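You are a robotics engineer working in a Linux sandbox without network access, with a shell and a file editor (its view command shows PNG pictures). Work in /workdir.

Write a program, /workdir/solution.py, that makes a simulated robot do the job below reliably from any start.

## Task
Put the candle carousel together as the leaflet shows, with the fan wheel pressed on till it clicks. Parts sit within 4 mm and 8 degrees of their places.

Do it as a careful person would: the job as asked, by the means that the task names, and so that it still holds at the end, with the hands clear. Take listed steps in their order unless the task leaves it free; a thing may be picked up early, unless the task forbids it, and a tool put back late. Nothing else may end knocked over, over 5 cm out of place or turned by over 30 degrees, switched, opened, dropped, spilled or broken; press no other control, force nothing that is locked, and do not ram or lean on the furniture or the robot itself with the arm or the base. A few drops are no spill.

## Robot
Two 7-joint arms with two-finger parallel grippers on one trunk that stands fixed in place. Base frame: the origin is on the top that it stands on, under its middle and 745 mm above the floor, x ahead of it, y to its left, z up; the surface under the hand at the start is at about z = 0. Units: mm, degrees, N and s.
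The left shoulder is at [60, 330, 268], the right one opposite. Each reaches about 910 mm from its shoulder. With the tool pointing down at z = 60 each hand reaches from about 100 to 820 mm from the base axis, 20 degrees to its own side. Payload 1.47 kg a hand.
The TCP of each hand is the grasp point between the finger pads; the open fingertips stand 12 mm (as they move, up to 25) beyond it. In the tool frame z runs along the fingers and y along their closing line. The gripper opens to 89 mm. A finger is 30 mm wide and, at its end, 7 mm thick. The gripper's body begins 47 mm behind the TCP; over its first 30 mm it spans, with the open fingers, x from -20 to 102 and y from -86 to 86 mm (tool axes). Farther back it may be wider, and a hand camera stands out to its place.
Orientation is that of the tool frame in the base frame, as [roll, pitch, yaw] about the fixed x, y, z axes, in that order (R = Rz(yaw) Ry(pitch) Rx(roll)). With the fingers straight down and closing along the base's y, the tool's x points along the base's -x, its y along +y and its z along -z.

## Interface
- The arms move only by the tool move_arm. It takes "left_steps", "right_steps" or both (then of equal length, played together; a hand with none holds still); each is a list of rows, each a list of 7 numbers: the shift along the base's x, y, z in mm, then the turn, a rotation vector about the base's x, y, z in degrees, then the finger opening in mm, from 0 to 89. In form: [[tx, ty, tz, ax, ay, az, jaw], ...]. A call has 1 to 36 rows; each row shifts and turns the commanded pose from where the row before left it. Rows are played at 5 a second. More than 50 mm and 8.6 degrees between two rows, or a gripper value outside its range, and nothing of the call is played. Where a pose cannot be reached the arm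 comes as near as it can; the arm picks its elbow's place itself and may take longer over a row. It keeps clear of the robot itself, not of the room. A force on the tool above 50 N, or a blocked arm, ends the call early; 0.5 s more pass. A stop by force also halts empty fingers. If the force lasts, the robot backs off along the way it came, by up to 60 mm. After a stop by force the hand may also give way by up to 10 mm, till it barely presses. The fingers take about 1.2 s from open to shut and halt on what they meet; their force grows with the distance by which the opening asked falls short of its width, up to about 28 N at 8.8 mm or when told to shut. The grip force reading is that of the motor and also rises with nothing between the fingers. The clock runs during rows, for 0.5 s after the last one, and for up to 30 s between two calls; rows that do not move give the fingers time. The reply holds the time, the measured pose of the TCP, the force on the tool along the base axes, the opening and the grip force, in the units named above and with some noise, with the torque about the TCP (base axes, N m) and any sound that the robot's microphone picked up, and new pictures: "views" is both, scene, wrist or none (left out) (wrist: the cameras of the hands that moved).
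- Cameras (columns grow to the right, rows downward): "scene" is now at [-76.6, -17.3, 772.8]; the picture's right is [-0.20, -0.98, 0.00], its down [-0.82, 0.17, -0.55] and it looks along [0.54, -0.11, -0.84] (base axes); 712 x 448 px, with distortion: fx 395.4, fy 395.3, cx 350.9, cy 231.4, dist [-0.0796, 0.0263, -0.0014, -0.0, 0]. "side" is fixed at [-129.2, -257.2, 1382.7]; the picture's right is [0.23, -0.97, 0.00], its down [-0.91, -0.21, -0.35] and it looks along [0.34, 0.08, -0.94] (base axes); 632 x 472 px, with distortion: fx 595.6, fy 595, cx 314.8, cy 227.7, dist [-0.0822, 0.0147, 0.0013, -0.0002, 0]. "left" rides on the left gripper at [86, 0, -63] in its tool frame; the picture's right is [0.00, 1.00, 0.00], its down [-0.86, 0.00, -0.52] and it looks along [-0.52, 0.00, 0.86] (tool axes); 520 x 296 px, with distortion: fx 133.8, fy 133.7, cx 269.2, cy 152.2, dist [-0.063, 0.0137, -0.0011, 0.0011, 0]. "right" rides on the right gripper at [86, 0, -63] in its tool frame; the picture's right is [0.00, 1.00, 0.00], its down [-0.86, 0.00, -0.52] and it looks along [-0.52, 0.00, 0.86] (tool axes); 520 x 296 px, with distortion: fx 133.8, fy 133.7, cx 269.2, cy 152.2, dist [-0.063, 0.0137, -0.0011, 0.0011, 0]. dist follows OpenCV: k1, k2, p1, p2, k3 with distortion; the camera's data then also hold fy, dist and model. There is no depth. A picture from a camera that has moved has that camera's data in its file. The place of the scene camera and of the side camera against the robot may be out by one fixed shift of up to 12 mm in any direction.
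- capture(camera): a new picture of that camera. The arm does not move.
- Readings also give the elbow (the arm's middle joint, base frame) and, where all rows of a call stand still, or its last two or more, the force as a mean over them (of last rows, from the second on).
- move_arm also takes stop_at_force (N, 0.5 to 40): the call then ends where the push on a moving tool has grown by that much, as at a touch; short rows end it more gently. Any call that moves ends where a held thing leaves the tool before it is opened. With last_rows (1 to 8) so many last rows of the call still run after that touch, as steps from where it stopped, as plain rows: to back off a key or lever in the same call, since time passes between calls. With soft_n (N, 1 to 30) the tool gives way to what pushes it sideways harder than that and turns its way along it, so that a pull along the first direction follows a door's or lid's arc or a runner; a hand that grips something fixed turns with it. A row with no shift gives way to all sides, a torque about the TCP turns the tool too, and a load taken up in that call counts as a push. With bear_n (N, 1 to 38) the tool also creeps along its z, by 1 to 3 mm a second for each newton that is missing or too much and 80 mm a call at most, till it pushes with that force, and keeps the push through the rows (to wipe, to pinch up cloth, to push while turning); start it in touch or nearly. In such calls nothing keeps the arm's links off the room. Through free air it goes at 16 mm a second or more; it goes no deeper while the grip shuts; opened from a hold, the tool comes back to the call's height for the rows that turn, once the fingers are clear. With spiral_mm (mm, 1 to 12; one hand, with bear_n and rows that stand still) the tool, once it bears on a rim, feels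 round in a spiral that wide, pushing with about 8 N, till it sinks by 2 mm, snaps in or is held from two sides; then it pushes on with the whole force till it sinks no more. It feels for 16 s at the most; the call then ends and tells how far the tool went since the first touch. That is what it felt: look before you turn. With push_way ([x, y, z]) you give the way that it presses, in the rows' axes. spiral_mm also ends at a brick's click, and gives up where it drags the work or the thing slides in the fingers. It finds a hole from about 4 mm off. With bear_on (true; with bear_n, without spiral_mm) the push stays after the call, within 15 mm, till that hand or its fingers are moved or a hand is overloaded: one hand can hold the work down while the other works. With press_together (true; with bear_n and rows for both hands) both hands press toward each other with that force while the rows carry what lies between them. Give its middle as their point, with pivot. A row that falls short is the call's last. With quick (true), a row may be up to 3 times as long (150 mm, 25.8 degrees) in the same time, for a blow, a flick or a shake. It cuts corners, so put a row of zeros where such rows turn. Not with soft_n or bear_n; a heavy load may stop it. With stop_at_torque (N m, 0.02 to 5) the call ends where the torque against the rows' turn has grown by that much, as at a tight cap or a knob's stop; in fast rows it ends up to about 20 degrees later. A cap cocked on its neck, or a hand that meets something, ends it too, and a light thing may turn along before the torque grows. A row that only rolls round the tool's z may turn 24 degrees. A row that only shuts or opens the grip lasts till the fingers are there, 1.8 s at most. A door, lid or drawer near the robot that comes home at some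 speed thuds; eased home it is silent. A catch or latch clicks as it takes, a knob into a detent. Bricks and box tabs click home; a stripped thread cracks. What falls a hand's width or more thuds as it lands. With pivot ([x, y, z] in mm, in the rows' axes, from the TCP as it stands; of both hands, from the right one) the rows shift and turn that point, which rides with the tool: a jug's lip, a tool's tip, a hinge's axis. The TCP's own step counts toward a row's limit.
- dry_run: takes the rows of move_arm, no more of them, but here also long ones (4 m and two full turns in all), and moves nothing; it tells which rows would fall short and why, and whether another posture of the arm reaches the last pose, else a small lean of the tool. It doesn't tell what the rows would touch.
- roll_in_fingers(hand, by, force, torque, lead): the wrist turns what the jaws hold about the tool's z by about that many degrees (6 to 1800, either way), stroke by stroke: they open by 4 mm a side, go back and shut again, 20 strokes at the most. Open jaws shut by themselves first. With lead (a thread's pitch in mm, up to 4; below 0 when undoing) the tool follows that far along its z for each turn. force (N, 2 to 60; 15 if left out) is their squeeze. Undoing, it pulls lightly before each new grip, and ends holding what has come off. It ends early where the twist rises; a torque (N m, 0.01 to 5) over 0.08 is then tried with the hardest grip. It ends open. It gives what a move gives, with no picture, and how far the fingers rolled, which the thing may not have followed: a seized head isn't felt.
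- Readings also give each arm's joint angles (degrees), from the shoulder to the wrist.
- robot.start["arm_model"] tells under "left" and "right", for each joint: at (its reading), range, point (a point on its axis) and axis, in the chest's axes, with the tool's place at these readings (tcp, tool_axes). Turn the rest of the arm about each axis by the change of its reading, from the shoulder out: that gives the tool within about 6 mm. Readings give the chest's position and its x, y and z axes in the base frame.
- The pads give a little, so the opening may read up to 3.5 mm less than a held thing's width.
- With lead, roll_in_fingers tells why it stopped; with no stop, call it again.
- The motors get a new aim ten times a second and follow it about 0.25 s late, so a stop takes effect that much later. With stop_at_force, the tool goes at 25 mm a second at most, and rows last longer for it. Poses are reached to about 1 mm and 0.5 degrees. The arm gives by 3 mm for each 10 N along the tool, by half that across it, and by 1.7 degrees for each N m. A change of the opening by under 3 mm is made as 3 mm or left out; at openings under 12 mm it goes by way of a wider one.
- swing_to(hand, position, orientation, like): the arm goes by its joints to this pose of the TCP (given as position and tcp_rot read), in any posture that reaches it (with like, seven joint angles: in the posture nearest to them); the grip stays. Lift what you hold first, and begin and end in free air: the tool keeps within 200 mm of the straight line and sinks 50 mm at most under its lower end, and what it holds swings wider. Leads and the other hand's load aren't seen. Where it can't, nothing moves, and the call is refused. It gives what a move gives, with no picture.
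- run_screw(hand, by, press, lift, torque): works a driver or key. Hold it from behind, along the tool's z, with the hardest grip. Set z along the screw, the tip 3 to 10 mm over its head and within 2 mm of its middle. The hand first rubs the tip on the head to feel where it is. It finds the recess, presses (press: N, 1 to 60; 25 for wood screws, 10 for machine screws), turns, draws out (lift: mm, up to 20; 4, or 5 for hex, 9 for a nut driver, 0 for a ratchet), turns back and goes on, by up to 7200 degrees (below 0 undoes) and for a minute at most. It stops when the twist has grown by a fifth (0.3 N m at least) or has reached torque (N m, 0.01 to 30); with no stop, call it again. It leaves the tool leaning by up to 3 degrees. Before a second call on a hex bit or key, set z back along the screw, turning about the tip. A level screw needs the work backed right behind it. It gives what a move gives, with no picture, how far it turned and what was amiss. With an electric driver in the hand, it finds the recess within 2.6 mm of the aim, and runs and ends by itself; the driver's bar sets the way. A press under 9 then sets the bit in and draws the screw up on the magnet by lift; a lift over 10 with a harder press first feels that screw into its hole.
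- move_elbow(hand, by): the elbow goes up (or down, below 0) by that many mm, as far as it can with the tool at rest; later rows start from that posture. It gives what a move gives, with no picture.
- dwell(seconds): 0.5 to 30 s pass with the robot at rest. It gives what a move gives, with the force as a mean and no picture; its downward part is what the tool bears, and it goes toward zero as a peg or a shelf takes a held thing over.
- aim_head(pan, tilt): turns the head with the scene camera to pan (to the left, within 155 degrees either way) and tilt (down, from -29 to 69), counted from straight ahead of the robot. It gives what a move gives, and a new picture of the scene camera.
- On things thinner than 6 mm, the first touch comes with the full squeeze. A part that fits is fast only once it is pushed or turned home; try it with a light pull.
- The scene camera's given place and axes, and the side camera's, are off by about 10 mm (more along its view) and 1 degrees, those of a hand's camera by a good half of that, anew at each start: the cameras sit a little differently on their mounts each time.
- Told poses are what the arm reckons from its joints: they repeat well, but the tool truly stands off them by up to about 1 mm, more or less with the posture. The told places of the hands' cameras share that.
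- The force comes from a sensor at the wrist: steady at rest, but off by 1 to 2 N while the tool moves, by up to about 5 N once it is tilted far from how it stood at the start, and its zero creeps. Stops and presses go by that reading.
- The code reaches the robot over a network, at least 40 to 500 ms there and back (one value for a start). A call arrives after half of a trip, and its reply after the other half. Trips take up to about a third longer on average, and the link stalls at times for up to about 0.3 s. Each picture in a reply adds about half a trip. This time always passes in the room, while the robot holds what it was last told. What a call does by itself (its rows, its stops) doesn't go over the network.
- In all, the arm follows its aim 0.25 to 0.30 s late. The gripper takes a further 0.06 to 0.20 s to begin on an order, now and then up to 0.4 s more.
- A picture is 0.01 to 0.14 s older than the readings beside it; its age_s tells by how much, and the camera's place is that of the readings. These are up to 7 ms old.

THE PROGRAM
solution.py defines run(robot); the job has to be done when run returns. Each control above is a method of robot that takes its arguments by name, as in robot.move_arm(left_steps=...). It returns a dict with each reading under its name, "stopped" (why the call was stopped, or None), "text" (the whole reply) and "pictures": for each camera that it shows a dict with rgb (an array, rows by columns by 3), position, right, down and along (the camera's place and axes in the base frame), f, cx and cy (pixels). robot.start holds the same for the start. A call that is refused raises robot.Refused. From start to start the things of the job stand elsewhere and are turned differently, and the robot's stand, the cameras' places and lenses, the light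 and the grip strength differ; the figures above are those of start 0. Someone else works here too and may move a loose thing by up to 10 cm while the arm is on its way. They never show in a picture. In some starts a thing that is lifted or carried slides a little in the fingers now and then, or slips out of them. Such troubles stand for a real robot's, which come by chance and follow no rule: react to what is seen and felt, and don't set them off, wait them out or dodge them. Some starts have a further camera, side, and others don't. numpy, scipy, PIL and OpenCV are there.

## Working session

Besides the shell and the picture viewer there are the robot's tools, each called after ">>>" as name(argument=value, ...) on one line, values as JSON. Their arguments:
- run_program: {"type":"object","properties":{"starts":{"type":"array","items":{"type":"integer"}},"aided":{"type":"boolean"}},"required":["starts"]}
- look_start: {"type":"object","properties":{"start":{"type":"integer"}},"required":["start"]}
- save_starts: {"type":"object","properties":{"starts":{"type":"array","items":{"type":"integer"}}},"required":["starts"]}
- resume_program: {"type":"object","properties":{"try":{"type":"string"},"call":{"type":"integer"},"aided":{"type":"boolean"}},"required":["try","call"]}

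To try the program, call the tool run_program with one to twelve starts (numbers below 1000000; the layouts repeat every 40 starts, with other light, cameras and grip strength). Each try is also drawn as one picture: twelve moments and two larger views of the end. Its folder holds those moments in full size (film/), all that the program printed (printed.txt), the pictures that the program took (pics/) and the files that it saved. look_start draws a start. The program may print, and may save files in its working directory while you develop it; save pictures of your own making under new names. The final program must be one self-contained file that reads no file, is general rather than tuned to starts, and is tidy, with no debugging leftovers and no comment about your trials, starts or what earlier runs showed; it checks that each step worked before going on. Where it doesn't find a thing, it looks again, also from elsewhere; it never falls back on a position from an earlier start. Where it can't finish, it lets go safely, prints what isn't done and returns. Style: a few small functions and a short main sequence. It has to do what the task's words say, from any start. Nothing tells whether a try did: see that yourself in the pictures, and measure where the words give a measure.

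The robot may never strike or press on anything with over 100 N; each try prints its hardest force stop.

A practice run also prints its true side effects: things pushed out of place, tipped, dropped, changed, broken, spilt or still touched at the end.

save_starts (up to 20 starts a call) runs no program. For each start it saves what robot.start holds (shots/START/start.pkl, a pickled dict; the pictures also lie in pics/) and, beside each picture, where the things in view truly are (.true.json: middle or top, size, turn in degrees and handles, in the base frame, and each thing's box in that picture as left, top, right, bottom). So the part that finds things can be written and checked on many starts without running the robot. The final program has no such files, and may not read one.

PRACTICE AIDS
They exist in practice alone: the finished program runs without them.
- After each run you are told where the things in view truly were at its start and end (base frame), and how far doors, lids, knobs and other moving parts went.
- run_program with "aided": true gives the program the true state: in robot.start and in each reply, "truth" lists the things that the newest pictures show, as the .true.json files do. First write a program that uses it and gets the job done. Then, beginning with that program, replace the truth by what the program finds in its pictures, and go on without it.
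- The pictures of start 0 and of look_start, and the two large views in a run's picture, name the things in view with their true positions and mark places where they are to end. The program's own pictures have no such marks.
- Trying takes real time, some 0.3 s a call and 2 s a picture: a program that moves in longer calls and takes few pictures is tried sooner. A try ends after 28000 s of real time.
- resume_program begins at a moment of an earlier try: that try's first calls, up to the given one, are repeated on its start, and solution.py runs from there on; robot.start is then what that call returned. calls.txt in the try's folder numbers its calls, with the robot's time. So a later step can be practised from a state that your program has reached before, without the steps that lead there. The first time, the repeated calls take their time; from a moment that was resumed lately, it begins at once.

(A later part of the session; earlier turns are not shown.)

View /workdir/runs/066_start357/film.png

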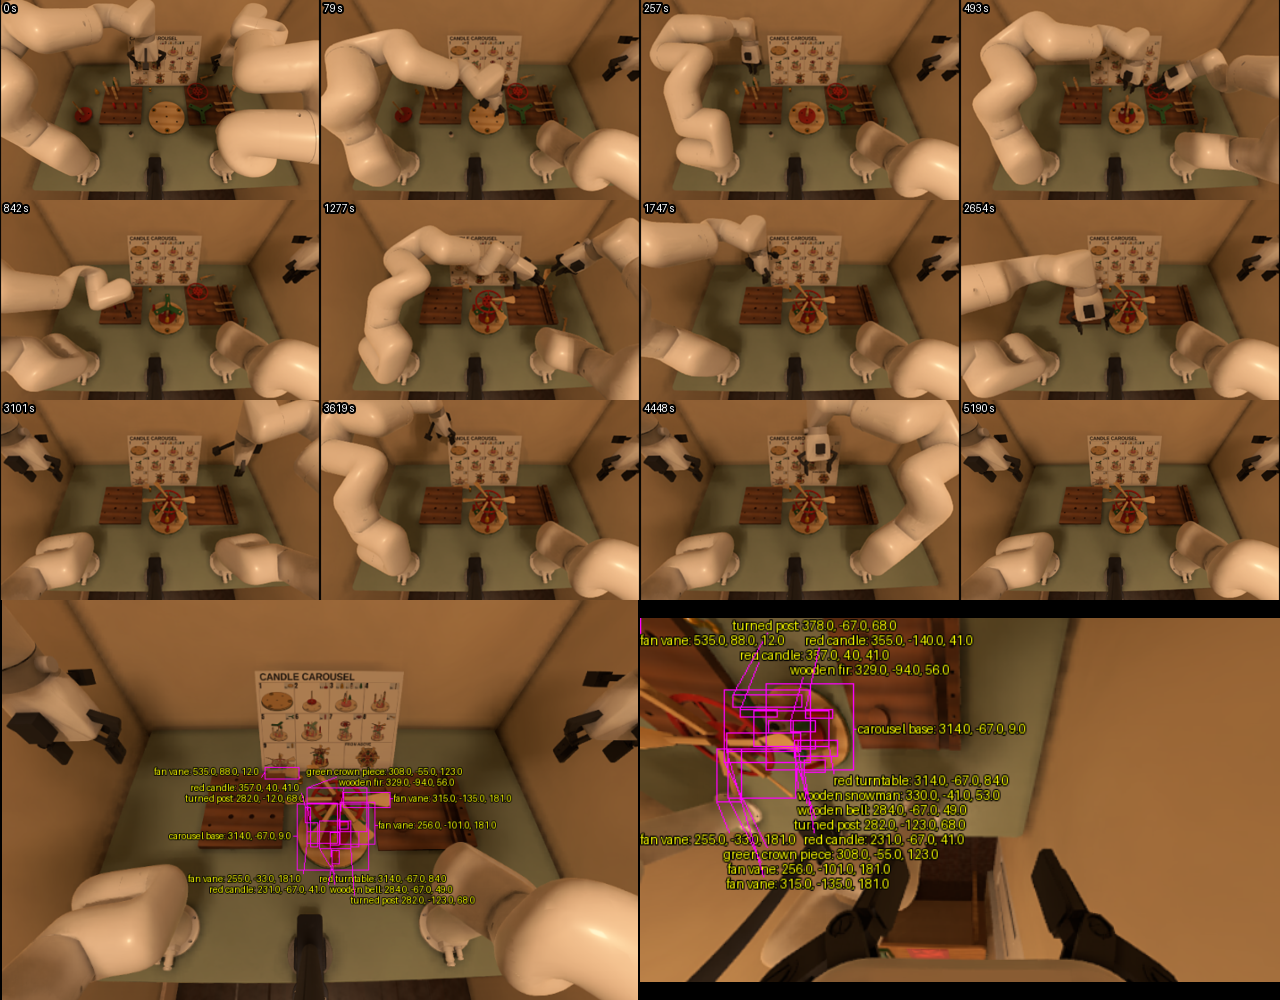

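View /workdir/v/m.png

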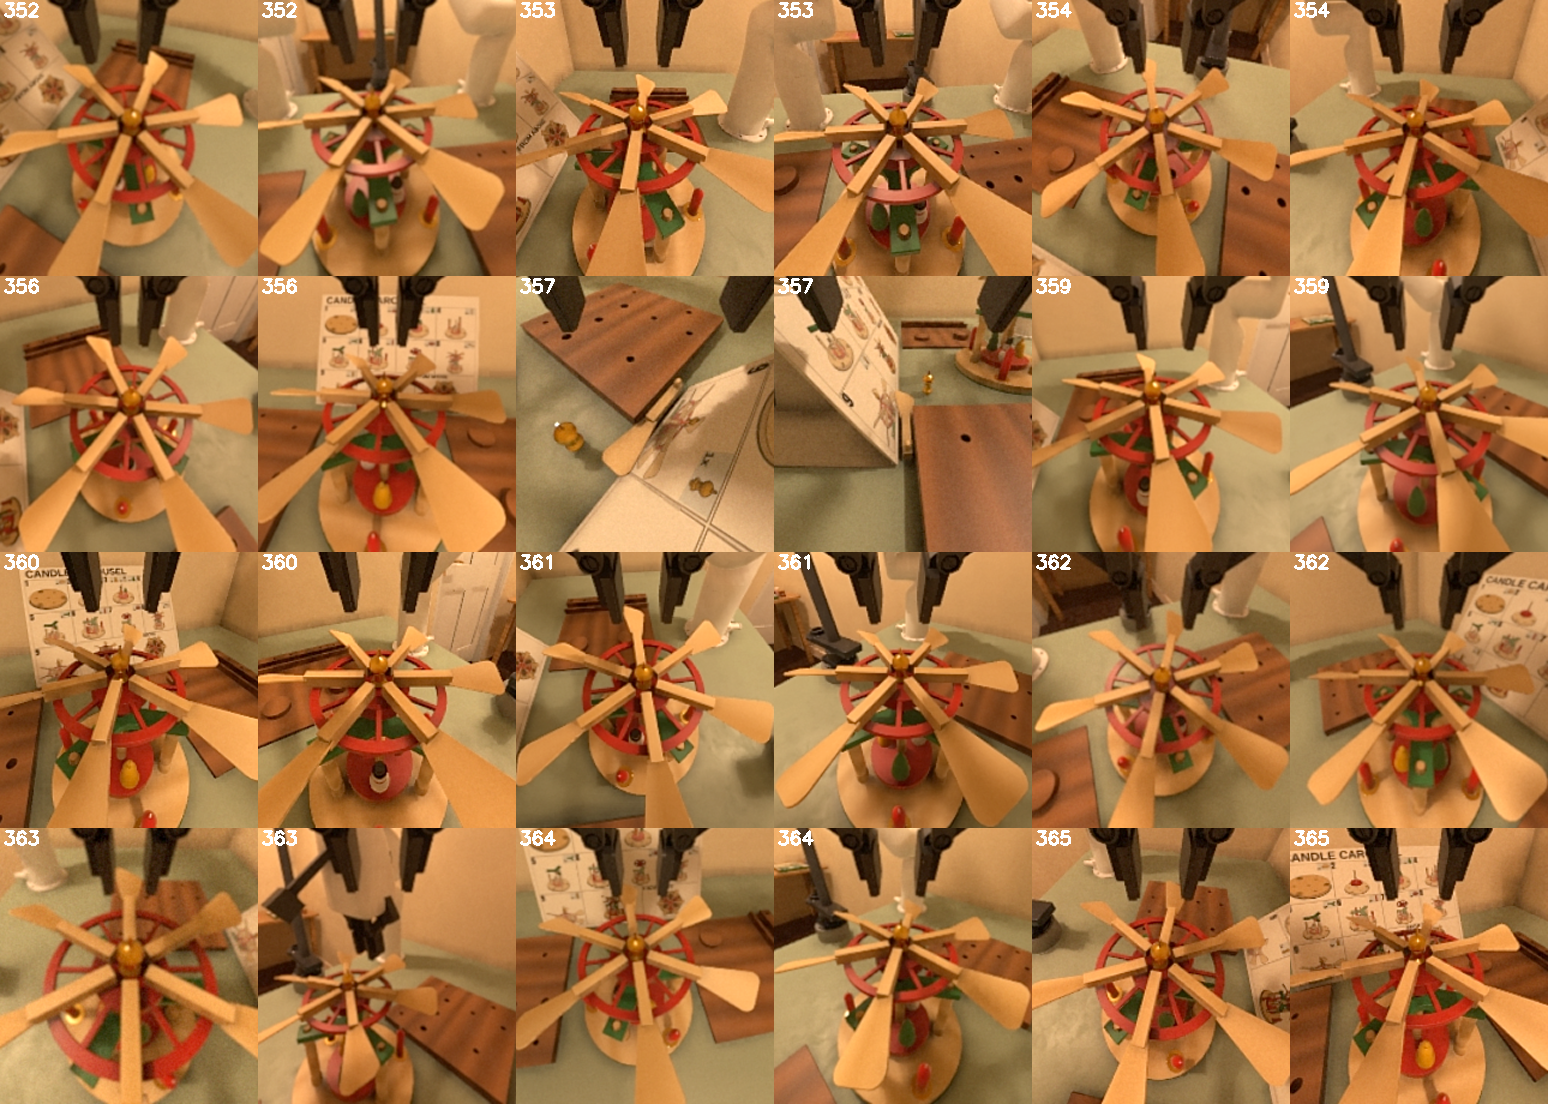

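```bash
cd /workdir; cat src/p7_work.py
```

```text
# ---------------------------------------------------------------- handling

def take(cell, arm, part, choice):
    """Shut the fingers on a part, after a last look at it."""
    grip, tool, planned = choice.grip, choice.frame @ choice.grip.tool, part.pose
    arm.set_jaw(min(arm.jaw, grip.width + TAKING))
    travel(cell, arm, backed(tool, grip.standoff), choice.joints)
    arm.set_jaw(grip.width + TAKING)
    pictures, slack = [arm.picture()], (4, 4, .3, .3, .3, 3)
    if arm.other.held:
        pictures, slack = pictures + [arm.other.picture()], (4, 4, 4, 6, 6, 6)
        measure_held(cell, arm.other, pictures)
    where, score = fit(part.shape, part.pose, cell.views(pictures, part), (5, 4, 3, 2, 2, 1.5), slack)
    if score < .2 or length(step_between(planned, where) * [1, 1, 1, .6, .6, .6]) > 10:
        raise Trouble(f'the {part.kind} is not where it was')
    tool = where @ inverse(planned) @ tool
    arm.approach(backed(tool, grip.standoff - 22))
    arm.glide(tool, pace=3, stop_at_force=5)
    if apart(arm.tool, tool) < 3.5:
        arm.set_jaw(0)
    if arm.jaw or not -5 < arm.width - grip.width < 5:
        width = arm.width
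        arm.set_jaw(grip.width + TAKING)
        arm.glide(backed(tool, grip.standoff), pace=10)
        raise Trouble(f'the fingers missed the {part.kind}: they stood at {width:.0f} mm')
    arm.grip = grip._replace(width=max(arm.width, grip.width - 1.5))
    arm.hold(part, tool @ inverse(grip.tool))


def let_go(arm):
    """Open the fingers and draw them off the part."""
    arm.held = None
    arm.set_jaw(arm.grip.width + LEAVING + 1)
    arm.glide(backed(arm.aim, arm.grip.standoff), pace=10)


def ways_into_the_open(cell, part):
    """Shifts along the table that take a part away from the things beside it, the best first."""
    points, around = CHANCE.choice(part.points(), 150), np.concatenate([thing.points() for thing in cell.things(part)])
    plan = Room(around[around[:, 2] > points[:, 2].min() + 4] * FLAT, (120, cell.low[1], -np.inf), cell.high)
    shifts = np.concatenate([ring(distance, 0, range(0, 360, 15))[:, :3, 3] for distance in range(40, 250, 40)])
    shifts = shifts @ cell.part('rack').pose[:3, :3].T
    gaps = plan.gap((points * FLAT + np.linspace(0, shifts, 25)[:, :, None])[..., None, :])
    merits = gaps.mean(2) + gaps.min(2) - 200 * np.maximum.accumulate((gaps < 3).mean(2))
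    gains = merits[-1] - merits[0] - length(shifts) / 10
    return shifts[np.argsort(-gains)[:min(20, (gains > 0).sum())]]


def pushes(arm, room, part, shift, count=4000):
    """Poses with one fingertip just behind a part, for pushing it by this shift: the tools, their postures and their costs."""
    way, own, quarters = unit(shift), Room(part.points()), CHANCE.integers(4, size=count)
    tips = CHANCE.choice(part.points(), count) - 16 * way - 3 * UP + CHANCE.uniform(-12, 12, (count, 3)) * FLAT
    fingers = pose(tips, CHANCE.normal(0, 15, (count, 3)) * FLAT) @ pointing_down(bearing(way) + 90 * quarters)
    tools = fingers @ pose((0, CHANCE.choice([-1, 1]) * (PUSHING / 2 + 3), -tip_reach(PUSHING)))
    costs = abs(np.cross(tips - part.middle(), way)[:, 2]) / 8 - quarters % 2
    behind = (placed(tools, hand_corners(PUSHING))[..., 2].min(1) > 2) & (own.hand_gap(tools, PUSHING) > 3)
    bites = sum(own.hand_gap(shifted(tools[behind], 12 * way + height * UP), PUSHING) == 0 for height in (2.5, 5, 8))
    tools, costs = tools[behind][bites > 0], (costs[behind] - bites)[bites > 0]
    if not len(tools):
        return [], [], []
    joints, strain = arm.reach(tools)
    last, end_strain = arm.follow(shifted(tools, shift), joints, 10)
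    gaps = np.minimum(room.link_gap(arm, joints), room.link_gap(arm, last))
    lifts = [end + height * UP for end in (0, shift) for height in (18, 35)]
    for offset in [*lifts, *np.linspace(0, shift, int(length(shift) / 8) + 2)]:
        if (free := gaps > 1.5).any():
            gaps[free] = np.minimum(gaps[free], room.hand_gap(shifted(tools[free], offset), PUSHING) - 3 * (offset[2] > 1))
    return tools, joints, np.where(gaps > 1.5, costs + (strain + end_strain) / 40 - gaps.clip(0, 6) / 2, np.inf)


def push(arm, part, tool, shift):
    """Lower a finger behind a part, push the part along, and lift the finger."""
    if arm.glide(tool, pace=3, stop_at_force=4):
        arm.glide(raised(tool, 35), pace=10)
        return
    arm.glide(shifted(tool, shift), pace=5, stop_at_force=6)
    part.pose = shifted(part.pose, (arm.tool - tool)[:3, 3] * FLAT)
    arm.glide(shifted(arm.aim, 35 * UP - 4 * unit(shift)), pace=10)


def shove(cell, part):
    """Push a part that is hemmed in into the open. One that stands upright is left alone at first."""
    arm = cell.nearer_arm(part.middle())
    if angle(part.pose[:3, 2], UP) < 20 and len(arm.setbacks) < 2:
        return
    for shift in ways_into_the_open(cell, part):
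        tools, joints, costs = pushes(arm, cell.room(arm, part), part, shift)
        if min(costs, default=np.inf) < 2:
            park(cell, arm.other)
            arm.set_jaw(PUSHING)
            if (best := visit(cell, arm, raised(tools, 35), joints, costs)) is not None:
                return push(arm, part, tools[best], shift)


def pick_up(cell, part, step):
    """Take a part and lift it. If it sticks, or brings along what it stands in, it is set back."""
    try:
        choice, arm = plan_pick(cell, part, step)
        park(cell, arm.other)
        take(cell, arm, part, choice)
    except Trouble:
        shove(cell, part)
        raise
    taken = arm.aim
    if arm.glide(raised(taken, LIFT), pace=4, stop_at_force=12) or arm.load() > 1.5:
        arm.glide(taken, pace=4, stop_at_force=12)
        let_go(arm)
        raise Trouble(f'the {part.kind} is stuck')


def random_frames(arm, tilts, low, high, count=3000):
    """Poses of a held part with the tool in a box, tilted toward the other arm's side."""
    heading, tilt, yaw = CHANCE.uniform((-130, tilts[0], 0), (-50, tilts[1], 360), (count, 3)).T
    tools = pose(CHANCE.uniform(low, high, (count, 3))) @ turn('z', arm.sign * heading) @ turn('y', -tilt) @ pointing_down(yaw)
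    return tools @ inverse(arm.grip.tool)


def meetings(cell, giver, choice):
    """Places for the hands to meet, off the carousel: the giver's poses and postures, their costs, and the taker's choices."""
    taker, part = giver.other, giver.held
    frames = random_frames(giver, (10, 95), (170, cell.middle() - 330, 170), (480, cell.middle() + 330, 340))
    turns = choice.frame[CHANCE.choice(len(choice.frame), len(frames))]
    gives, takes = frames @ giver.grip.tool, frames @ turns @ choice.grip.tool
    near = (1 - length(frames[:, :2, 3] - cell.part('base').pose[:2, 3]) / 220).clip(0)
    shared = 2 * near + frames[:, 2, 3] / 200 + taker.sign * takes[:, 1, 2]
    leans = (angle(gives[:, :3, 2], -UP) / 45) ** 2 + (angle(takes[:, :3, 2], -UP) / 45) ** 2
    best = np.argsort(shared + leans)[:250]
    best = best[np.argsort(shared[best] + leans[best] + (giver.reach(gives[best])[1] + taker.reach(takes[best])[1]) / 20)[:36]]
    giving, postures = Station(giver, cell.room(giver), frames[best], LEAVING, LIFT).rate(giver.grip)
    taking, joints = Station(taker, cell.room(taker), (frames @ turns)[best], TAKING, LIFT).rate(choice.grip)
    crowded = cell.room(giver).gap(placed(frames[best], part.shape.skin[::5])) < 30
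    choices = [choice._replace(frame=frame, joints=posture) for frame, posture in zip((frames @ turns)[best], joints)]
    return gives[best], postures, shared[best] + giving + taking + 9 * crowded, choices


def hand_over(cell, giver, step):
    """Pass the part to the other hand, which takes it so that it can be seated. If it cannot, the part is laid down."""
    taker, part = giver.other, giver.held
    choice = Relay(cell, taker, step).best(giver.grip)
    if choice.grip is None:
        put_down(cell, giver)
        raise Trouble(f'the other hand cannot take the {part.kind}')
    park(cell, taker)
    tools, postures, costs, choices = meetings(cell, giver, choice)
    meeting = visit(cell, giver, tools, postures, costs)
    if meeting is None:
        raise Trouble('there is no place for the hands to meet')
    take(cell, taker, part, choices[meeting])
    let_go(giver)
    park(cell, giver)


def put_down(cell, arm):
    """Lay the held part on its side on a free spot of the table, or lower it where it is if there is none."""
    shape, room = arm.held.shape, cell.room(arm)
    frames = random_frames(arm, (-45, 45), (130, cell.low[1] + 170, 0), (500, cell.high[1] - 170, 0))
    frames[:, 2, 3] += 2 - placed(frames, shape.corners[::3])[..., 2].min(1)
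    middles = placed(frames, shape.middle[None])[:, 0]
    dislike = middles[:, 2] / 10 - 3 * abs(frames[:, 2, 1]) + (shape.radius + 60 - room.tree.query(middles)[0]).clip(0) / 10
    costs, joints = Station(arm, room, frames, LEAVING, LIFT, lambda tools: dislike).rate(arm.grip)
    attempt(park, cell, arm.other)
    visit(cell, arm, raised(frames @ arm.grip.tool, LIFT), joints, costs)
    arm.glide(raised(arm.aim, -lowest(arm, arm.aim) - 5), pace=2.5, stop_at_force=4)
    let_go(arm)


# ---------------------------------------------------------------- seating

def pecks(tool):
    """Offsets at which to feel for a hole, the likeliest first. The hand's camera is least sure along its own view."""
    grid = np.array([(1.8 * (i + j % 2 / 2), 1.5 * j, 0) for i in range(-4, 5) for j in range(-2, 3)])
    return placed(turn('z', bearing(tool[:3, 1]) + 90), grid[np.argsort(length(grid * (1, 1.7, 0)))])


def hover(cell, arm, step):
    """Bring the held part over a free seat. Returns the seat and the arms that see it, or None if the grip will not do."""
    for _ in range(4):
        choice = seat_station(cell, arm, step, arm.held).best(arm.grip)
        if choice.cost > 9:
            return None
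        seated = choice.frame @ arm.grip.tool
        go(cell, arm, raised(seated, step.depth + HOVER), choice.joints)
        arms = watchers(cell, arm, raised(choice.frame, step.depth)[:3, 3], seated)
        seat = sight(cell, arms, step, choice.frame)
        if length(step_between(raised(seat, step.depth + HOVER), arm.held.pose)) < 8:
            return seat, arms
    raise Trouble(f'the {step.kind} does not come to rest over its seat')


def sight(cell, arms, step, seat):
    """Measure the first arm's part against its seat. Returns the seat."""
    pictures, parent = [arm.picture() for arm in arms], cell.part(step.parent)
    seat = inverse(parent.pose) @ seat
    track(cell, step.parent, pictures)
    seat = parent.pose @ seat
    if max([register(cell, picture, parent, raised(seat, step.depth)[:3, 3]) for picture in pictures]) < .22:
        raise Trouble(f'the {step.parent} is not seen in its place')
    measure_held(cell, arms[0], pictures)
    return seat


def lower(arm, seat, depth):
    """Lower the held part till it rests; once it is in, give way to the hole. Returns its height over the seat."""
    part = arm.held
    arm.glide(raised(arm.aim, seat[2, 3] - 3 - part.pose[2, 3]), pace=1, stop_at_force=3)
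    height = part.pose[2, 3] - seat[2, 3]
    if height > depth + 1.5:  # It has met the rim early, so it sits lower in the fingers than was thought.
        arm.hold(part, raised(part.pose, depth - height))
    elif 1.5 < height < depth - 1:
        arm.play(np.zeros((12, 6)), bear_n=5, soft_n=1.5, push_way=[0, 0, -1])
    return part.pose[2, 3] - seat[2, 3]


def feel_peg(arm, seat, depth):
    """A vane looks much the same either way up. If its peg points down, it touches the hub beside the socket."""
    beside = seat @ pose((6, 0, 0)) @ arm.grip.tool
    arm.approach(raised(beside, depth + HOVER - 6))
    touched = arm.glide(raised(beside, 3), pace=1.5, stop_at_force=3)
    arm.glide(raised(beside, depth + HOVER - 6), pace=10)
    if not touched:
        arm.hold(arm.held, arm.held.pose @ pose((0, 0, 32), (180, 0, 0)))
        raise Trouble('the vane is upside down')


def insert(cell, arms, step, seat):
    """Feel the held part into its seat, with a new look whenever some pecks have failed."""
    arm = arms[0]
    for count in (1, 7, 23):
        clearance = HOVER - 6
        for offset in pecks(arm.tool)[:count]:
            arm.approach(shifted(seat, offset + (step.depth + clearance) * UP) @ arm.grip.tool)
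            height, clearance = lower(arm, seat, step.depth), 4
            if height < min(step.depth / 2 - 1, 4):
                return
            arm.glide(raised(arm.aim, step.depth + clearance - height), pace=10)
        arm.glide(raised(seat, step.depth + HOVER) @ arm.grip.tool)
        seat = sight(cell, arms, step, seat)
    raise Trouble(f'the {step.kind} does not go in')


def is_seated(cell, part):
    """Count a part as built if it sits in one of its seats."""
    for seat in seats_under(cell, part):
        cell.loose.remove(part)
        cell.built.append(Thing(part.kind, seat))
        return True
    return False


def confirm(cell, arms, step, part):
    """Look at a part that was just let go. If it is not clearly seated, it is the next to get a closer look."""
    pictures = [arm.picture() for arm in arms]
    track(cell, step.parent, pictures)
    cell.loose.remove(part)
    seen = recognise(cell, part.kind, part.pose, cell.views(pictures))
    cell.loose.insert(0, seen)
    if not (len(arms) > 1 and is_seated(cell, seen)):
        cell.loose[0] = part


def mount(cell, step):
    """One go at putting a part into its place, from wherever the last go has left things."""
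    if not cell.holder():
        part = locate(cell, step.kind)
        if is_seated(cell, part):
            return
        pick_up(cell, part, step)
    for _ in range(3):
        arm, part = cell.holder(), cell.holder().held
        if ready := hover(cell, arm, step):
            seat, arms = ready
            if step.kind == 'vane':
                feel_peg(arm, seat, step.depth)
            insert(cell, arms, step, seat)
            let_go(arm)
            return confirm(cell, arms, step, part)
        hand_over(cell, arm, step)
    raise Trouble(f'no hand can seat the {step.kind}')


def press_wheel(cell):
    """Press on the hub with shut fingers until the wheel clicks."""
    arm = cell.nearer_arm(cell.part('wheel').middle())
    on_hub = pointing_down(-90 * arm.sign) @ pose((0, 0, -tip_reach(0)))
    go(cell, arm, shifted(on_hub, cell.part('wheel').pose[:3, 3] + 40 * UP))
    arm.set_jaw(0)
    track(cell, 'wheel', [arm.picture()])
    hub = shifted(on_hub, cell.part('wheel').pose[:3, 3])
    arm.approach(raised(hub, 8))
    arm.rest()
    zero, clicks = arm.force, arm.clicks
    arm.glide(raised(hub, -5), pace=1.5, stop_at_force=4)
    for _ in range(30):
        if arm.clicks > clicks or (arm.force - zero)[2] > 38:
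            break
        drift = .6 * step_between(arm.tool, hub)[:2]
        arm.play([[*drift, -1.5, 0, 0, 0], np.zeros(6), np.zeros(6)])
    arm.glide(raised(hub, 15), pace=3)
    arm.glide(raised(hub, 50))
    if arm.clicks == clicks:
        raise Trouble('the wheel did not click')


# ---------------------------------------------------------------- the job

def clear_ground(cell):
    """Move the finial away if the carousel would leave no room to grip it there. Lying, it needs more room."""
    def overhung(part):
        return length((part.middle() - cell.part('base').middle())[:2]) < 165 - 43 * part.pose[2, 2]

    if not cell.holder() and any(part.kind in TWINS and overhung(part) for part in cell.loose):
        if overhung(finial := locate(cell, 'finial')):
            pick_up(cell, finial, STEP_OF['finial'])
    if cell.holder():
        put_down(cell, cell.holder())


def look_over(cell):
    """Look at the finished carousel. A vane that is not seen in its seat counts as loose again."""
    pictures = close_ups(cell, cell.part('wheel'))
    if not pictures:
        raise Trouble('no hand gets a last view of the carousel')
    track(cell, 'wheel', pictures)
    for vane in [thing for thing in cell.built if thing.kind == 'vane']:
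        if fit(vane.shape, vane.pose, cell.views(pictures, vane), (3, 2, 1.5), (1, 1, 1, 2, 2, 4))[1] < .2:
            cell.built.remove(vane)
            cell.loose.insert(0, vane)


def assemble(cell, step):
    """Do one step of the leaflet. A part that keeps giving trouble is put down and taken anew."""
    if step.kind in ('post', 'vane'):
        attempt(clear_ground, cell, tries=5)
    troubles = 0
    for _ in range(2 * len(step.seats) + 16):
        if not free_seats(cell, step):
            break
        worked = attempt(mount, cell, step)
        for arm in cell.arms:
            arm.setbacks = [] if worked else arm.setbacks + [arm.goal]
        troubles = troubles + 1 if cell.holder() else 0
        if troubles > 2:
            attempt(put_down, cell, cell.holder())
    return not free_seats(cell, step) and (step.kind != 'wheel' or attempt(press_wheel, cell, tries=3))


def build(cell, steps):
    """Do the steps in their order. Returns those that are not done."""
    return list(itertools.dropwhile(lambda step: assemble(cell, step), steps))


def run(robot):
    cell = Cell(robot)
    undone = build(cell, STEPS) if attempt(survey, cell, tries=2) else STEPS
    if not undone:
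        attempt(look_over, cell)
        undone = build(cell, STEPS[-2:])
    if cell.holder():
        attempt(put_down, cell, cell.holder())
    for arm in cell.arms:
        attempt(park, cell, arm)
    print('Not done: ' + ', '.join(step.kind for step in undone) if undone else 'The carousel is complete.')
```

```bash
cd /workdir; cat build.sh; cat src/x_dev.py; cat src/p5_grips.py
```

```text
#!/bin/bash
# ./build.sh         -> development build;  ./build.sh final -> clean build;  ./build.sh RUN CALL -> development build that resumes
cd /workdir/src; cat p?_*.py > ../solution.py
[ "$1" = final ] || cat x_dev.py >> ../solution.py
[ -n "$2" ] && echo "RESUME=('/workdir/runs/$1/data.pkl',$2)" >> ../solution.py
cd ..; python -c "import solution" && python -m pyflakes solution.py 2>/dev/null | head; wc -l solution.py


# ======== development only
import pickle, time, traceback, os
np.set_printoptions(suppress=True,precision=1,linewidth=200)
def ypr(T): return np.r_[T[:3,3],Rotation.from_matrix(T[:3,:3]).as_euler('xyz',degrees=True)]
class Dev: calls=0; pics=0; depth=0; log=None; data=None; t0=time.time(); cell=None; cpu={}
def note(*a):
    Dev.log.write('%4d %4.0f %s%s\n'%(Dev.calls,time.time()-Dev.t0,'  '*Dev.depth,' '.join(map(str,a)))); Dev.log.flush()
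def dump(*rec): pickle.dump(rec,Dev.data); Dev.data.flush()
def snap(cell):
    T=lambda L:[(t.kind,t.pose.copy(),t.sure) for t in L]
    return dict(fixed=T(cell.fixed),built=T(cell.built),loose=T(cell.loose),table=cell.table,low=cell.low.copy(),high=cell.high.copy(),
      extra={k:v for k,v in vars(cell).items() if isinstance(v,(bool,int,float))},
      arms=[dict(mount_error=a.mount_error,table_colour=a.table_colour,jaw=a.jaw,tool=a.tool,joints=a.joints,width=a.width,clicks=a.clicks,grip=a.grip and tuple(a.grip),held=cell.loose.index(a.held) if a.held in cell.loose else None) for a in cell.arms])
def restore(cell,s,live=False):
    for k in('fixed','built','loose'): setattr(cell,k,[Thing(*t) for t in s[k]])
    cell.table=s['table']; cell.set_walls(*s['high'][:2],s['low'][1]); vars(cell).update(s['extra'])
    for a,d in zip(cell.arms,s['arms']):
        vars(a).update({k:v for k,v in d.items() if not(live and k in('tool','joints','width'))}); a.grip=d['grip'] and Grip(*d['grip']); a.held=None if d['held'] is None else cell.loose[d['held']]
class Proxy:
    def __init__(s,r): s.r=r; s.start=r.start; s.Refused=r.Refused
    def __getattr__(s,n):
        def f(**k):
            try: rep=getattr(s.r,n)(**k)
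            except s.r.Refused as e: Dev.calls+=1; note('REFUSED',n,e); raise
            Dev.calls+=1; Dev.last=rep
            if time.time()-Dev.t0>CAP: raise RuntimeError('out of time')
            if rep['stopped'] and not(k.get('stop_at_force') and 'left' not in rep['stopped'][5:]): note('stopped:',n,rep['stopped'][:150])
            for l in rep['text'].split('\n'):
                if 'heard' in l or 'leant' in l or 'touch' in l[:60] and not l.startswith('stopped'): note(l)
            dump('call',Dev.calls,n,k,[(rep[x+'_joint angles'],rep[x+'_position'],rep[x+'_tcp_rot']) for x in('left','right')],rep['stopped'],[l for l in rep['text'].split('\n') if ':' not in l])
            return rep
        return f
def show(v):
    if isinstance(v,Thing): return '%s%s s%.2f'%(v.kind,ypr(v.pose),v.sure)
    if isinstance(v,Arm): return v.side[0].upper()
    if isinstance(v,Step): return v.kind
    if isinstance(v,Choice): g=v.grip; return 'cost %.1f w%.0f tip%s z%s lean %.0f'%(v.cost,g.width,placed(g.tool,np.array([[0,0,tip_reach(g.width)]]))[0],g.tool[:3,2],angle((v.frame@g.tool)[:3,2],-UP))
    if isinstance(v,np.ndarray) and v.shape==(4,4): return str(ypr(v))
    if isinstance(v,(float,np.floating)): return '%.2f'%v
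    if isinstance(v,(str,bool)): return str(v)
    if isinstance(v,(list,tuple)) and len(v)<30: return ' '.join(filter(None,map(show,v[-3:] if len(v)>5 and isinstance(v[0],Thing) and v[0].kind=='robot' else v)))
    return ''
def traced(name,state=False,quiet=False):
    g=globals(); f=g[name]
    def w(*a,**k):
        if state: dump('state',name,Dev.calls,Dev.pics,snap(Dev.cell))
        t=time.process_time(); args=show(a)
        if not quiet: note(name,args); Dev.depth+=1
        try: r=f(*a,**k)
        except Trouble as e: note('!!',name,e); raise
        finally: Dev.depth-=not quiet; Dev.cpu[name]=Dev.cpu.get(name,0)+time.process_time()-t
        if quiet==1 or (not quiet and show(r)): note(name+' '+args if quiet else '','->',show(r))
        return r
    g[name]=w
_pic=Arm.picture
def picture(a):
    p=_pic(a); d=dict(Dev.last['pictures'][a.side]); rgb=d.pop('rgb'); Dev.pics+=1; p.n=Dev.pics
    dump('pic',Dev.pics,Dev.calls,a.side,d,cv2.imencode('.png',np.asarray(rgb,np.uint8))[1],snap(Dev.cell),Dev.last.get('truth')); note('picture',Dev.pics,show(a),ypr(a.tool),versus()); return p
def versus():
    a=Dev.cell.holder()
    if not a or not Dev.last.get('truth'): return ''
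    mid=placed(a.held.pose,np.array([[-12*(a.held.kind=='crown'),0,0]])+a.held.shape.middle)[0]
    ts=sorted([t for t in Dev.last['truth'] if a.held.kind in t['name']],key=lambda t:length(t['centre']-mid))
    return 'TRUTH %s tilt %d/%.0f'%((ts[0]['centre']-mid)@a.tool[:3,:3],ts[0]['tilt'],angle(a.held.pose[:3,2],UP)) if ts and a.held.kind!='crown' and length(ts[0]['centre']-mid)<40 else ''
Arm.picture=picture
_fit=fit
def fit(shape,where,views,*a,**k):
    r=_fit(shape,where,views,*a,**k); import sys; who=sys._getframe(1).f_code.co_name
    if who in('take','register','calibrate','look_over'): note('fit',who,step_between(where@pose(shape.middle),r[0]@pose(shape.middle)),'%.2f'%r[1])
    return r
_hold=Arm.hold
def hold(a,part,where): s=step_between(part.pose@pose(part.shape.middle),where@pose(part.shape.middle)); _hold(a,part,where); note('hold',show(a),'w%.1f'%a.width,(s.reshape(2,3)@a.tool[:3,:3]).ravel(),versus())
Arm.hold=hold
_read=Arm.read
def read(a,reply,aim=np.eye(4)):
    r=_read(a,reply,aim)
    if aim[2,3] and not reply['stopped'] and apart(aim,a.tool)>4: note('SHORT',show(a),step_between(aim,a.tool),a.joints)
    return r
Arm.read=read
_ld=Arm.load
def load(a): r=_ld(a); note('load',a.held.kind,'%.2f'%r,a.tare-a.force); return r
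Arm.load=load
_rb=Router.roundabout
def roundabout(s,e,n): t=time.process_time(); r=_rb(s,e,n); note('roundabout',show(s.arm),len(e),len(n),r and len(r[1]),'%.1fs'%(time.process_time()-t)); return r
Router.roundabout=roundabout
_mc=move_carousel
def move_carousel(cell,ref,m): note('carousel by',ref.kind,step_between(ref.pose,m)[[0,1,5]]); _mc(cell,ref,m)
_Cell=Cell
class Cell(_Cell):
    def __init__(s,r): super().__init__(r); Dev.cell=s
_run=run
RESUME=None; CAP=2400
def run(robot):
    Dev.log=open('trace.txt','w'); Dev.data=open('data.pkl','wb'); Dev.t0=time.time()
    for n in('mount','pick_up','hand_over','put_down','hover','press_wheel'): traced(n,True)
    for n in('survey','calibrate','locate','look_closer','take','insert','confirm','find_parts','shove','feel_peg','push','clear_ground','look_over','edge_out'): traced(n)
    for n in('find_furniture','plan_pick','lower','measure_held','is_seated','find','levelled','recognise','watchers'): traced(n,quiet=1)
    for n in('travel','close_ups','track','examine'): traced(n,quiet=2)
    if RESUME:
        f=open(RESUME[0],'rb')
        while not((r:=pickle.load(f))[0]=='state' and r[2]==RESUME[1]): pass
        globals()['survey']=lambda cell: restore(cell,r[4],True); Dev.calls=RESUME[1]
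        if any(a['clicks'] for a in r[4]['arms']): globals()['press_wheel']=lambda cell: None
    try: _run(Proxy(robot))
    except Exception: note(traceback.format_exc()); print(traceback.format_exc()[-600:])
    note('cpu',{k:round(v) for k,v in Dev.cpu.items()}); print('calls',Dev.calls,'pics',Dev.pics,'real %.0f cpu %.0f'%(time.time()-Dev.t0,time.process_time()),'built',len(Dev.cell.built)-1)


# ---------------------------------------------------------------- steps and grips

# The leaflet's steps: the part, the part that its seats are reckoned from, those seats, and how deep it goes in.
Step = collections.namedtuple('Step', 'kind parent seats depth')
STEPS = [
    Step('turntable', 'base', ring(0, 4.5, [60]), 13.5),
    Step('fir', 'turntable', ring(FIGURE_RING, DISC_TOP - 8, [240]), 8),
    Step('snowman', 'turntable', ring(FIGURE_RING, DISC_TOP - 8, [0]), 8),
    Step('bell', 'turntable', ring(FIGURE_RING, DISC_TOP - 8, [120]), 8),
    Step('post', 'base', ring(POST_RING, 4.5, [0, 120, 240]), 13.5),
    Step('crown', 'base', ring(0, 128, [0]), 45.5),
    Step('candle', 'base', ring(CANDLE_RING, 4, [60, 180, 300]), 15),
    Step('wheel', 'crown', ring(0, 50, [30]), 10.5),
    Step('vane', 'wheel', ring(VANE_RING, -10, range(0, 360, 60)), 10),
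    Step('finial', 'wheel', ring(0, -9, [0]), 9),
]
STEP_OF = {step.kind: step for step in STEPS}
SPINNING = 'turntable', 'fir', 'snowman', 'bell', 'wheel', 'vane', 'finial'
FOLDS = {'turntable': 3, 'crown': 3, 'wheel': 6, 'vane': 1}


def symmetries(kind):
    return turn('z', np.arange(0, 360, 360 / FOLDS.get(kind, 24)))


def pinch(point, width, depth, cost=0, rolls=(0,), yaws=(0,), play=200):
    """A place to pinch a part: the width there, how far the tips go past it, and the tilt that costs 1."""
    return [(pose(point, (roll, 0, 0)) @ turn('z', yaw), width, depth, cost, play) for roll in rolls for yaw in yaws]


PINCHES = {
    'turntable': pinch((0, 0, 125), 8, 17, yaws=(0, 30, 60, 90), play=20) + pinch((0, 0, 55), 14, 12, 2, yaws=(0, 60)),
    'fir': pinch((0, 0, 31), 21.6, 9) + pinch((0, 0, 44), 16, 9, 1) + pinch((0, 0, 14.5), 26, 9, 1),
    'snowman': pinch((0, 0, 38), 18, 9) + pinch((0, 0, 19), 25, 9, 1),
    'bell': pinch((0, 0, 27), 19, 9) + pinch((0, 0, 10), 26, 9, 1) + pinch((0, 0, 46), 6.6, 6, 2),
    'post': pinch((0, 0, 106), 18, 11) + pinch((0, 0, 70), 16.4, 9, .5) + pinch((0, 0, 35), 17, 9, 1),
    'crown': (pinch((40, 0, -5), 24, 3, yaws=[180], play=15) + pinch((40, 0, -5), 24, 3, .5, play=15)),
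    'candle': pinch((0, 0, 56), 14, 7.5) + pinch((0, 0, 20), 14, 7.5, 1),
    'wheel': pinch((0, 0, -7), 60, 7, yaws=[30], play=10) + pinch((0, 0, -20), 24, 4, 1, rolls=[180], play=20),
    'vane': (pinch((22, 0, 16), 10, 3.5, yaws=[180], play=15) + pinch((22, 0, 16), 10, 3.5, 1.5, play=15)
             + pinch((85, 0, 16), 2, -3, 4, (-60, 120), (0, 180), 20) + pinch((47, 0, 16), 13.5, 5, 2, (-90, 90), (0, 180), 15)
             + pinch((-5, 0, 16), 10, 6, 2, [180], (0, 180), 20) + pinch((26, 0, 16), 12, 5, 3, (-90, 90), (0, 180), 15)
             + pinch((26, 0, 16), 15, 6, 4, (-135, -45, 45, 135), (0, 180), 10)),
    'finial': pinch((0, 0, 32), 17, 8) + pinch((0, 0, 11), 15.6, 8, 1),
}

# A grip: the tool's pose in the part's frame, and how far back the fingers are clear of the part.
Grip = collections.namedtuple('Grip', 'cost tool width standoff')
Choice = collections.namedtuple('Choice', 'cost grip frame joints')
TAKING, LEAVING = 14, 9  # How much wider than a part the fingers open.
PUSHING = 50  # The opening at which one finger pushes a part.
HOVER, LIFT = 18, 45  # How far over its seat a part is measured, and how far it is lifted at first.


@functools.lru_cache(None)
def grips(kind):
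    """All the ways to hold a part in which only the pads touch it."""
    shape, found = SHAPES[kind], []
    room = Room(shape.skin[::2])
    for (frame, width, depth, cost, play), tilt in itertools.product(PINCHES[kind], range(-120, 121, 10)):
        for side, short in itertools.product((0, -5, 5, -10, 10), (0, 1.3, 2.6, 4)) if abs(tilt) <= 2 * play else ():
            tool = frame @ pointing_down(0, tilt) @ pose((side, 0, depth - short - tip_reach(width)))
            if room.hand_gap(tool[None], width + TAKING)[0] > 2 and room.hand_gap(tool[None], width + 3)[0] > 0:
                standoff = 55 - local(tool, shape.corners)[:, 2].min()
                found.append(Grip(cost + (tilt / play) ** 2 + (side / 10) ** 2 + (short / 3.5) ** 2, tool, width, standoff))
    return found


class Station:
    """The poses, of which any will do, in which an arm is to take or leave a part."""

    def __init__(self, arm, room, frames, spare, rise, dislike=lambda tools: 0, floor=0):
        self.arm, self.room, self.frames, self.spare, self.rise = arm, room, frames, spare, rise
        self.dislike, self.floor = dislike, floor

    def rough(self, grip):
        """The least that each pose can cost: by the tool's tilt and its depth under the floor; endless in the table."""
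        tools = self.frames @ grip.tool
        corners = np.r_[hand_corners(grip.width), hand_corners(grip.width + self.spare)]
        heights = (tools[:, 2, :3] @ corners.T).min(1) + tools[:, 2, 3]
        costs = (angle(tools[:, :3, 2], -UP) / 45) ** 2 + 3 * (self.floor - heights).clip(0, 2) + self.dislike(tools)
        return np.where(heights > .5, costs + 3 * sum(likeness(tools, setback, 120) for setback in self.arm.setbacks), np.inf)

    def rate(self, grip):
        """The cost of each pose, with the way in and the way out, and the posture for it."""
        costs, tools = self.rough(grip), self.frames @ grip.tool
        costs[np.argsort(costs)[36:]] = np.inf
        ways = [tools, backed(tools, grip.standoff), raised(tools, self.rise)]
        ways += [backed(tools, 8), backed(tools, 18), raised(tools, self.rise / 2)]
        gaps, joints = np.where(np.isfinite(costs), Room.FAR, 0.), np.zeros((len(tools), 7))
        for way, jaw in [(tools, grip.width)] + [(way, grip.width + self.spare) for way in ways]:
            if (free := gaps > 1).any():
                gaps[free] = np.minimum(gaps[free], self.room.hand_gap(way[free], jaw))
        if (free := gaps > 1).any():
            joints[free] = self.arm.reach(tools[free])[0]
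            postures, strain = self.arm.follow(np.concatenate([way[free] for way in ways[:3]]), np.tile(joints[free], (3, 1)), 10)
            costs[free] += strain.reshape(3, -1).max(0) / 20
            gaps[free] = np.minimum(gaps[free], self.room.link_gap(self.arm, postures).reshape(3, -1).min(0) - 5)
        return np.where(gaps > 1, costs + ((8 - gaps).clip(0) / 4) ** 2 + (Room.FAR - gaps) / 100, np.inf), joints

    def best(self, grip):
        costs, joints = self.rate(grip)
        return Choice(costs.min(), grip, self.frames[costs.argmin()], joints[costs.argmin()])


def cheapest(kind, *stations, enough=4, limit=25):
    """Grips that suit all the stations, the cheapest first, each as its choice at the first station."""
    bounds = np.array([grip.cost + sum(np.min(station.rough(grip)) for station in stations) for grip in grips(kind)])
    tools, found = np.array([grip.tool for grip in grips(kind)]), []
    for _ in range(200):
        index = bounds.argmin()
        content = len(found) >= enough and min(each.cost for each in found) < bounds[index] + len(found) / enough
        if content or bounds[index] > limit:
            break
        grip = grips(kind)[index]
        choice = stations[0].best(grip)
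        cost = grip.cost + choice.cost
        for station in stations[1:]:
            cost += station.best(grip).cost if np.isfinite(cost) else 0
        found += [choice._replace(cost=cost)] * bool(np.isfinite(cost))
        bounds += min(1.5, (cost - bounds[index]).clip(0) / 3) * likeness(tools, grip.tool, 12)
        bounds[index] = np.inf
    return sorted(found, key=lambda choice: choice.cost)


class Relay:
    """The ways in which an arm can take a part from the other hand and then seat it."""

    def __init__(self, cell, arm, step):
        self.turns = symmetries(step.kind)
        self.choices = cheapest(step.kind, seat_station(cell, arm, step), enough=20)

    def rough(self, given):
        tips = [placed(grip.tool, np.array([[0, 0, 15]]))[0] for grip in [given] + [each.grip for each in self.choices[:1]]]
        return max(0, 35 - length(tips[0] - tips[-1])) / 10

    def best(self, given):
        """The best grip beside the given one, with those turns of the part that keep the hands apart."""
        hands = np.concatenate([hand_shape(round(given.width + spare)).skin for spare in (0, LEAVING)])
        room, best = Room(placed(given.tool, hands[hands[:, 2] > -130])), Choice(np.inf, None, None, None)
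        for choice in self.choices:
            if choice.cost < best.cost:
                tools, gaps = self.turns @ choice.grip.tool, np.full(len(self.turns), 9.)
                for back, spare in ((0, 0), (0, TAKING), (25, TAKING)):
                    if (free := gaps > 2.5).any():
                        gaps[free] = np.minimum(gaps[free], room.hand_gap(backed(tools[free], back), choice.grip.width + spare))
                cost = choice.cost + ((9 - gaps.max()) / 3) ** 2
                if gaps.max() > 2.5 and cost < best.cost:
                    best = choice._replace(cost=cost, frame=self.turns[gaps > max(2.5, gaps.max() - 1)])
        return best


def free_seats(cell, step):
    seats = [seat for parent in cell.built if parent.kind == step.parent for seat in parent.pose @ step.seats]
    return [seat for seat in seats if not any(thing.kind == step.kind and apart(thing.pose, seat) < 12 for thing in cell.built)]


def seats_under(cell, part):
    """The free seats that a part is seen to sit in: one or none."""
    step, middle = STEP_OF[part.kind], pose(part.shape.middle)

    def holds(seat):
        errors = step_between(seat @ symmetries(step.kind) @ middle, part.pose @ middle)
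        return ((length(errors[:, :3]) < 3.5) & (length(errors[:, 3:5]) < 6) & (abs(errors[:, 5]) < 8)).any()

    return [seat for seat in free_seats(cell, step) if part.sure > .15 and holds(seat)]


def seat_station(cell, arm, step, but=None):
    """Where to leave a part. It is best held near its peg, with the camera outside the carousel and low down."""
    axis = cell.part('base').pose[:2, 3]
    frames = np.concatenate([seat @ symmetries(step.kind) for seat in free_seats(cell, step)])

    def dislike(tools):
        outside = length(tools[:, :2, 3] + EYE[0] * tools[:, :2, 0] - axis) - length(tools[:, :2, 3] - axis)
        lever = length(tools[:, :2, 3] + 15 * tools[:, :2, 2] - frames[:, :2, 3])
        return 1.5 * (tools[:, 2, 0] + .3).clip(0) + (EYE[0] - outside) / 400 + (lever - 50).clip(0)

    return Station(arm, cell.room(arm, but), frames, LEAVING, step.depth + HOVER, dislike)


def pick_station(cell, arm, part):
    """Where to take a part. A vane may be taken a little askew: the fingers roll it as they shut."""
    frames, askew = part.pose @ symmetries(part.kind), 0
    if part.kind == 'vane':
        rolls = np.array([0, -12, 12, -24, 24])
        frames, askew = part.pose @ pose((0, 0, 16)) @ turn('x', rolls) @ pose((0, 0, -16)), (rolls / 15) ** 2
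    elif part.kind == 'crown':
        frames = np.r_[frames, frames @ pose((0, 0, -10), (180, 0, 0))]
    elif part.kind not in FOLDS:
        frames = frames @ turn('z', bearing(part.pose[2]))
    bottom = part.points()[:, 2].min()
    return Station(arm, cell.room(arm, part), frames, TAKING, LIFT, lambda tools: askew, (bottom + 2) * (bottom > 5))


def plan_pick(cell, part, step):
    """The grip and the arm for a part: one that also seats it, else one for passing it on, else any."""
    sources = [pick_station(cell, arm, part) for arm in cell.arms if arm.sign * (part.middle()[1] - cell.middle()) > -260]
    sequels = [(0, lambda arm: [seat_station(cell, arm, step, part)]),
               (3, lambda arm: [Relay(cell, arm.other, step)]),
               (12, lambda arm: [])]
    plans = []
    for extra, sequel in sequels if free_seats(cell, step) else sequels[-1:]:
        for source in sources:
            limit = min([25] + [cost for cost, _, _ in plans]) - extra
            if limit > 4 * bool(extra):
                choices = cheapest(part.kind, source, *sequel(source.arm), limit=limit)
                plans += [(choice.cost + extra, choice, source.arm) for choice in choices]
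    if not plans:
        raise Trouble(f'there is no room to grip the {part.kind}')
    return min(plans, key=lambda plan: plan[0])[1:]
```

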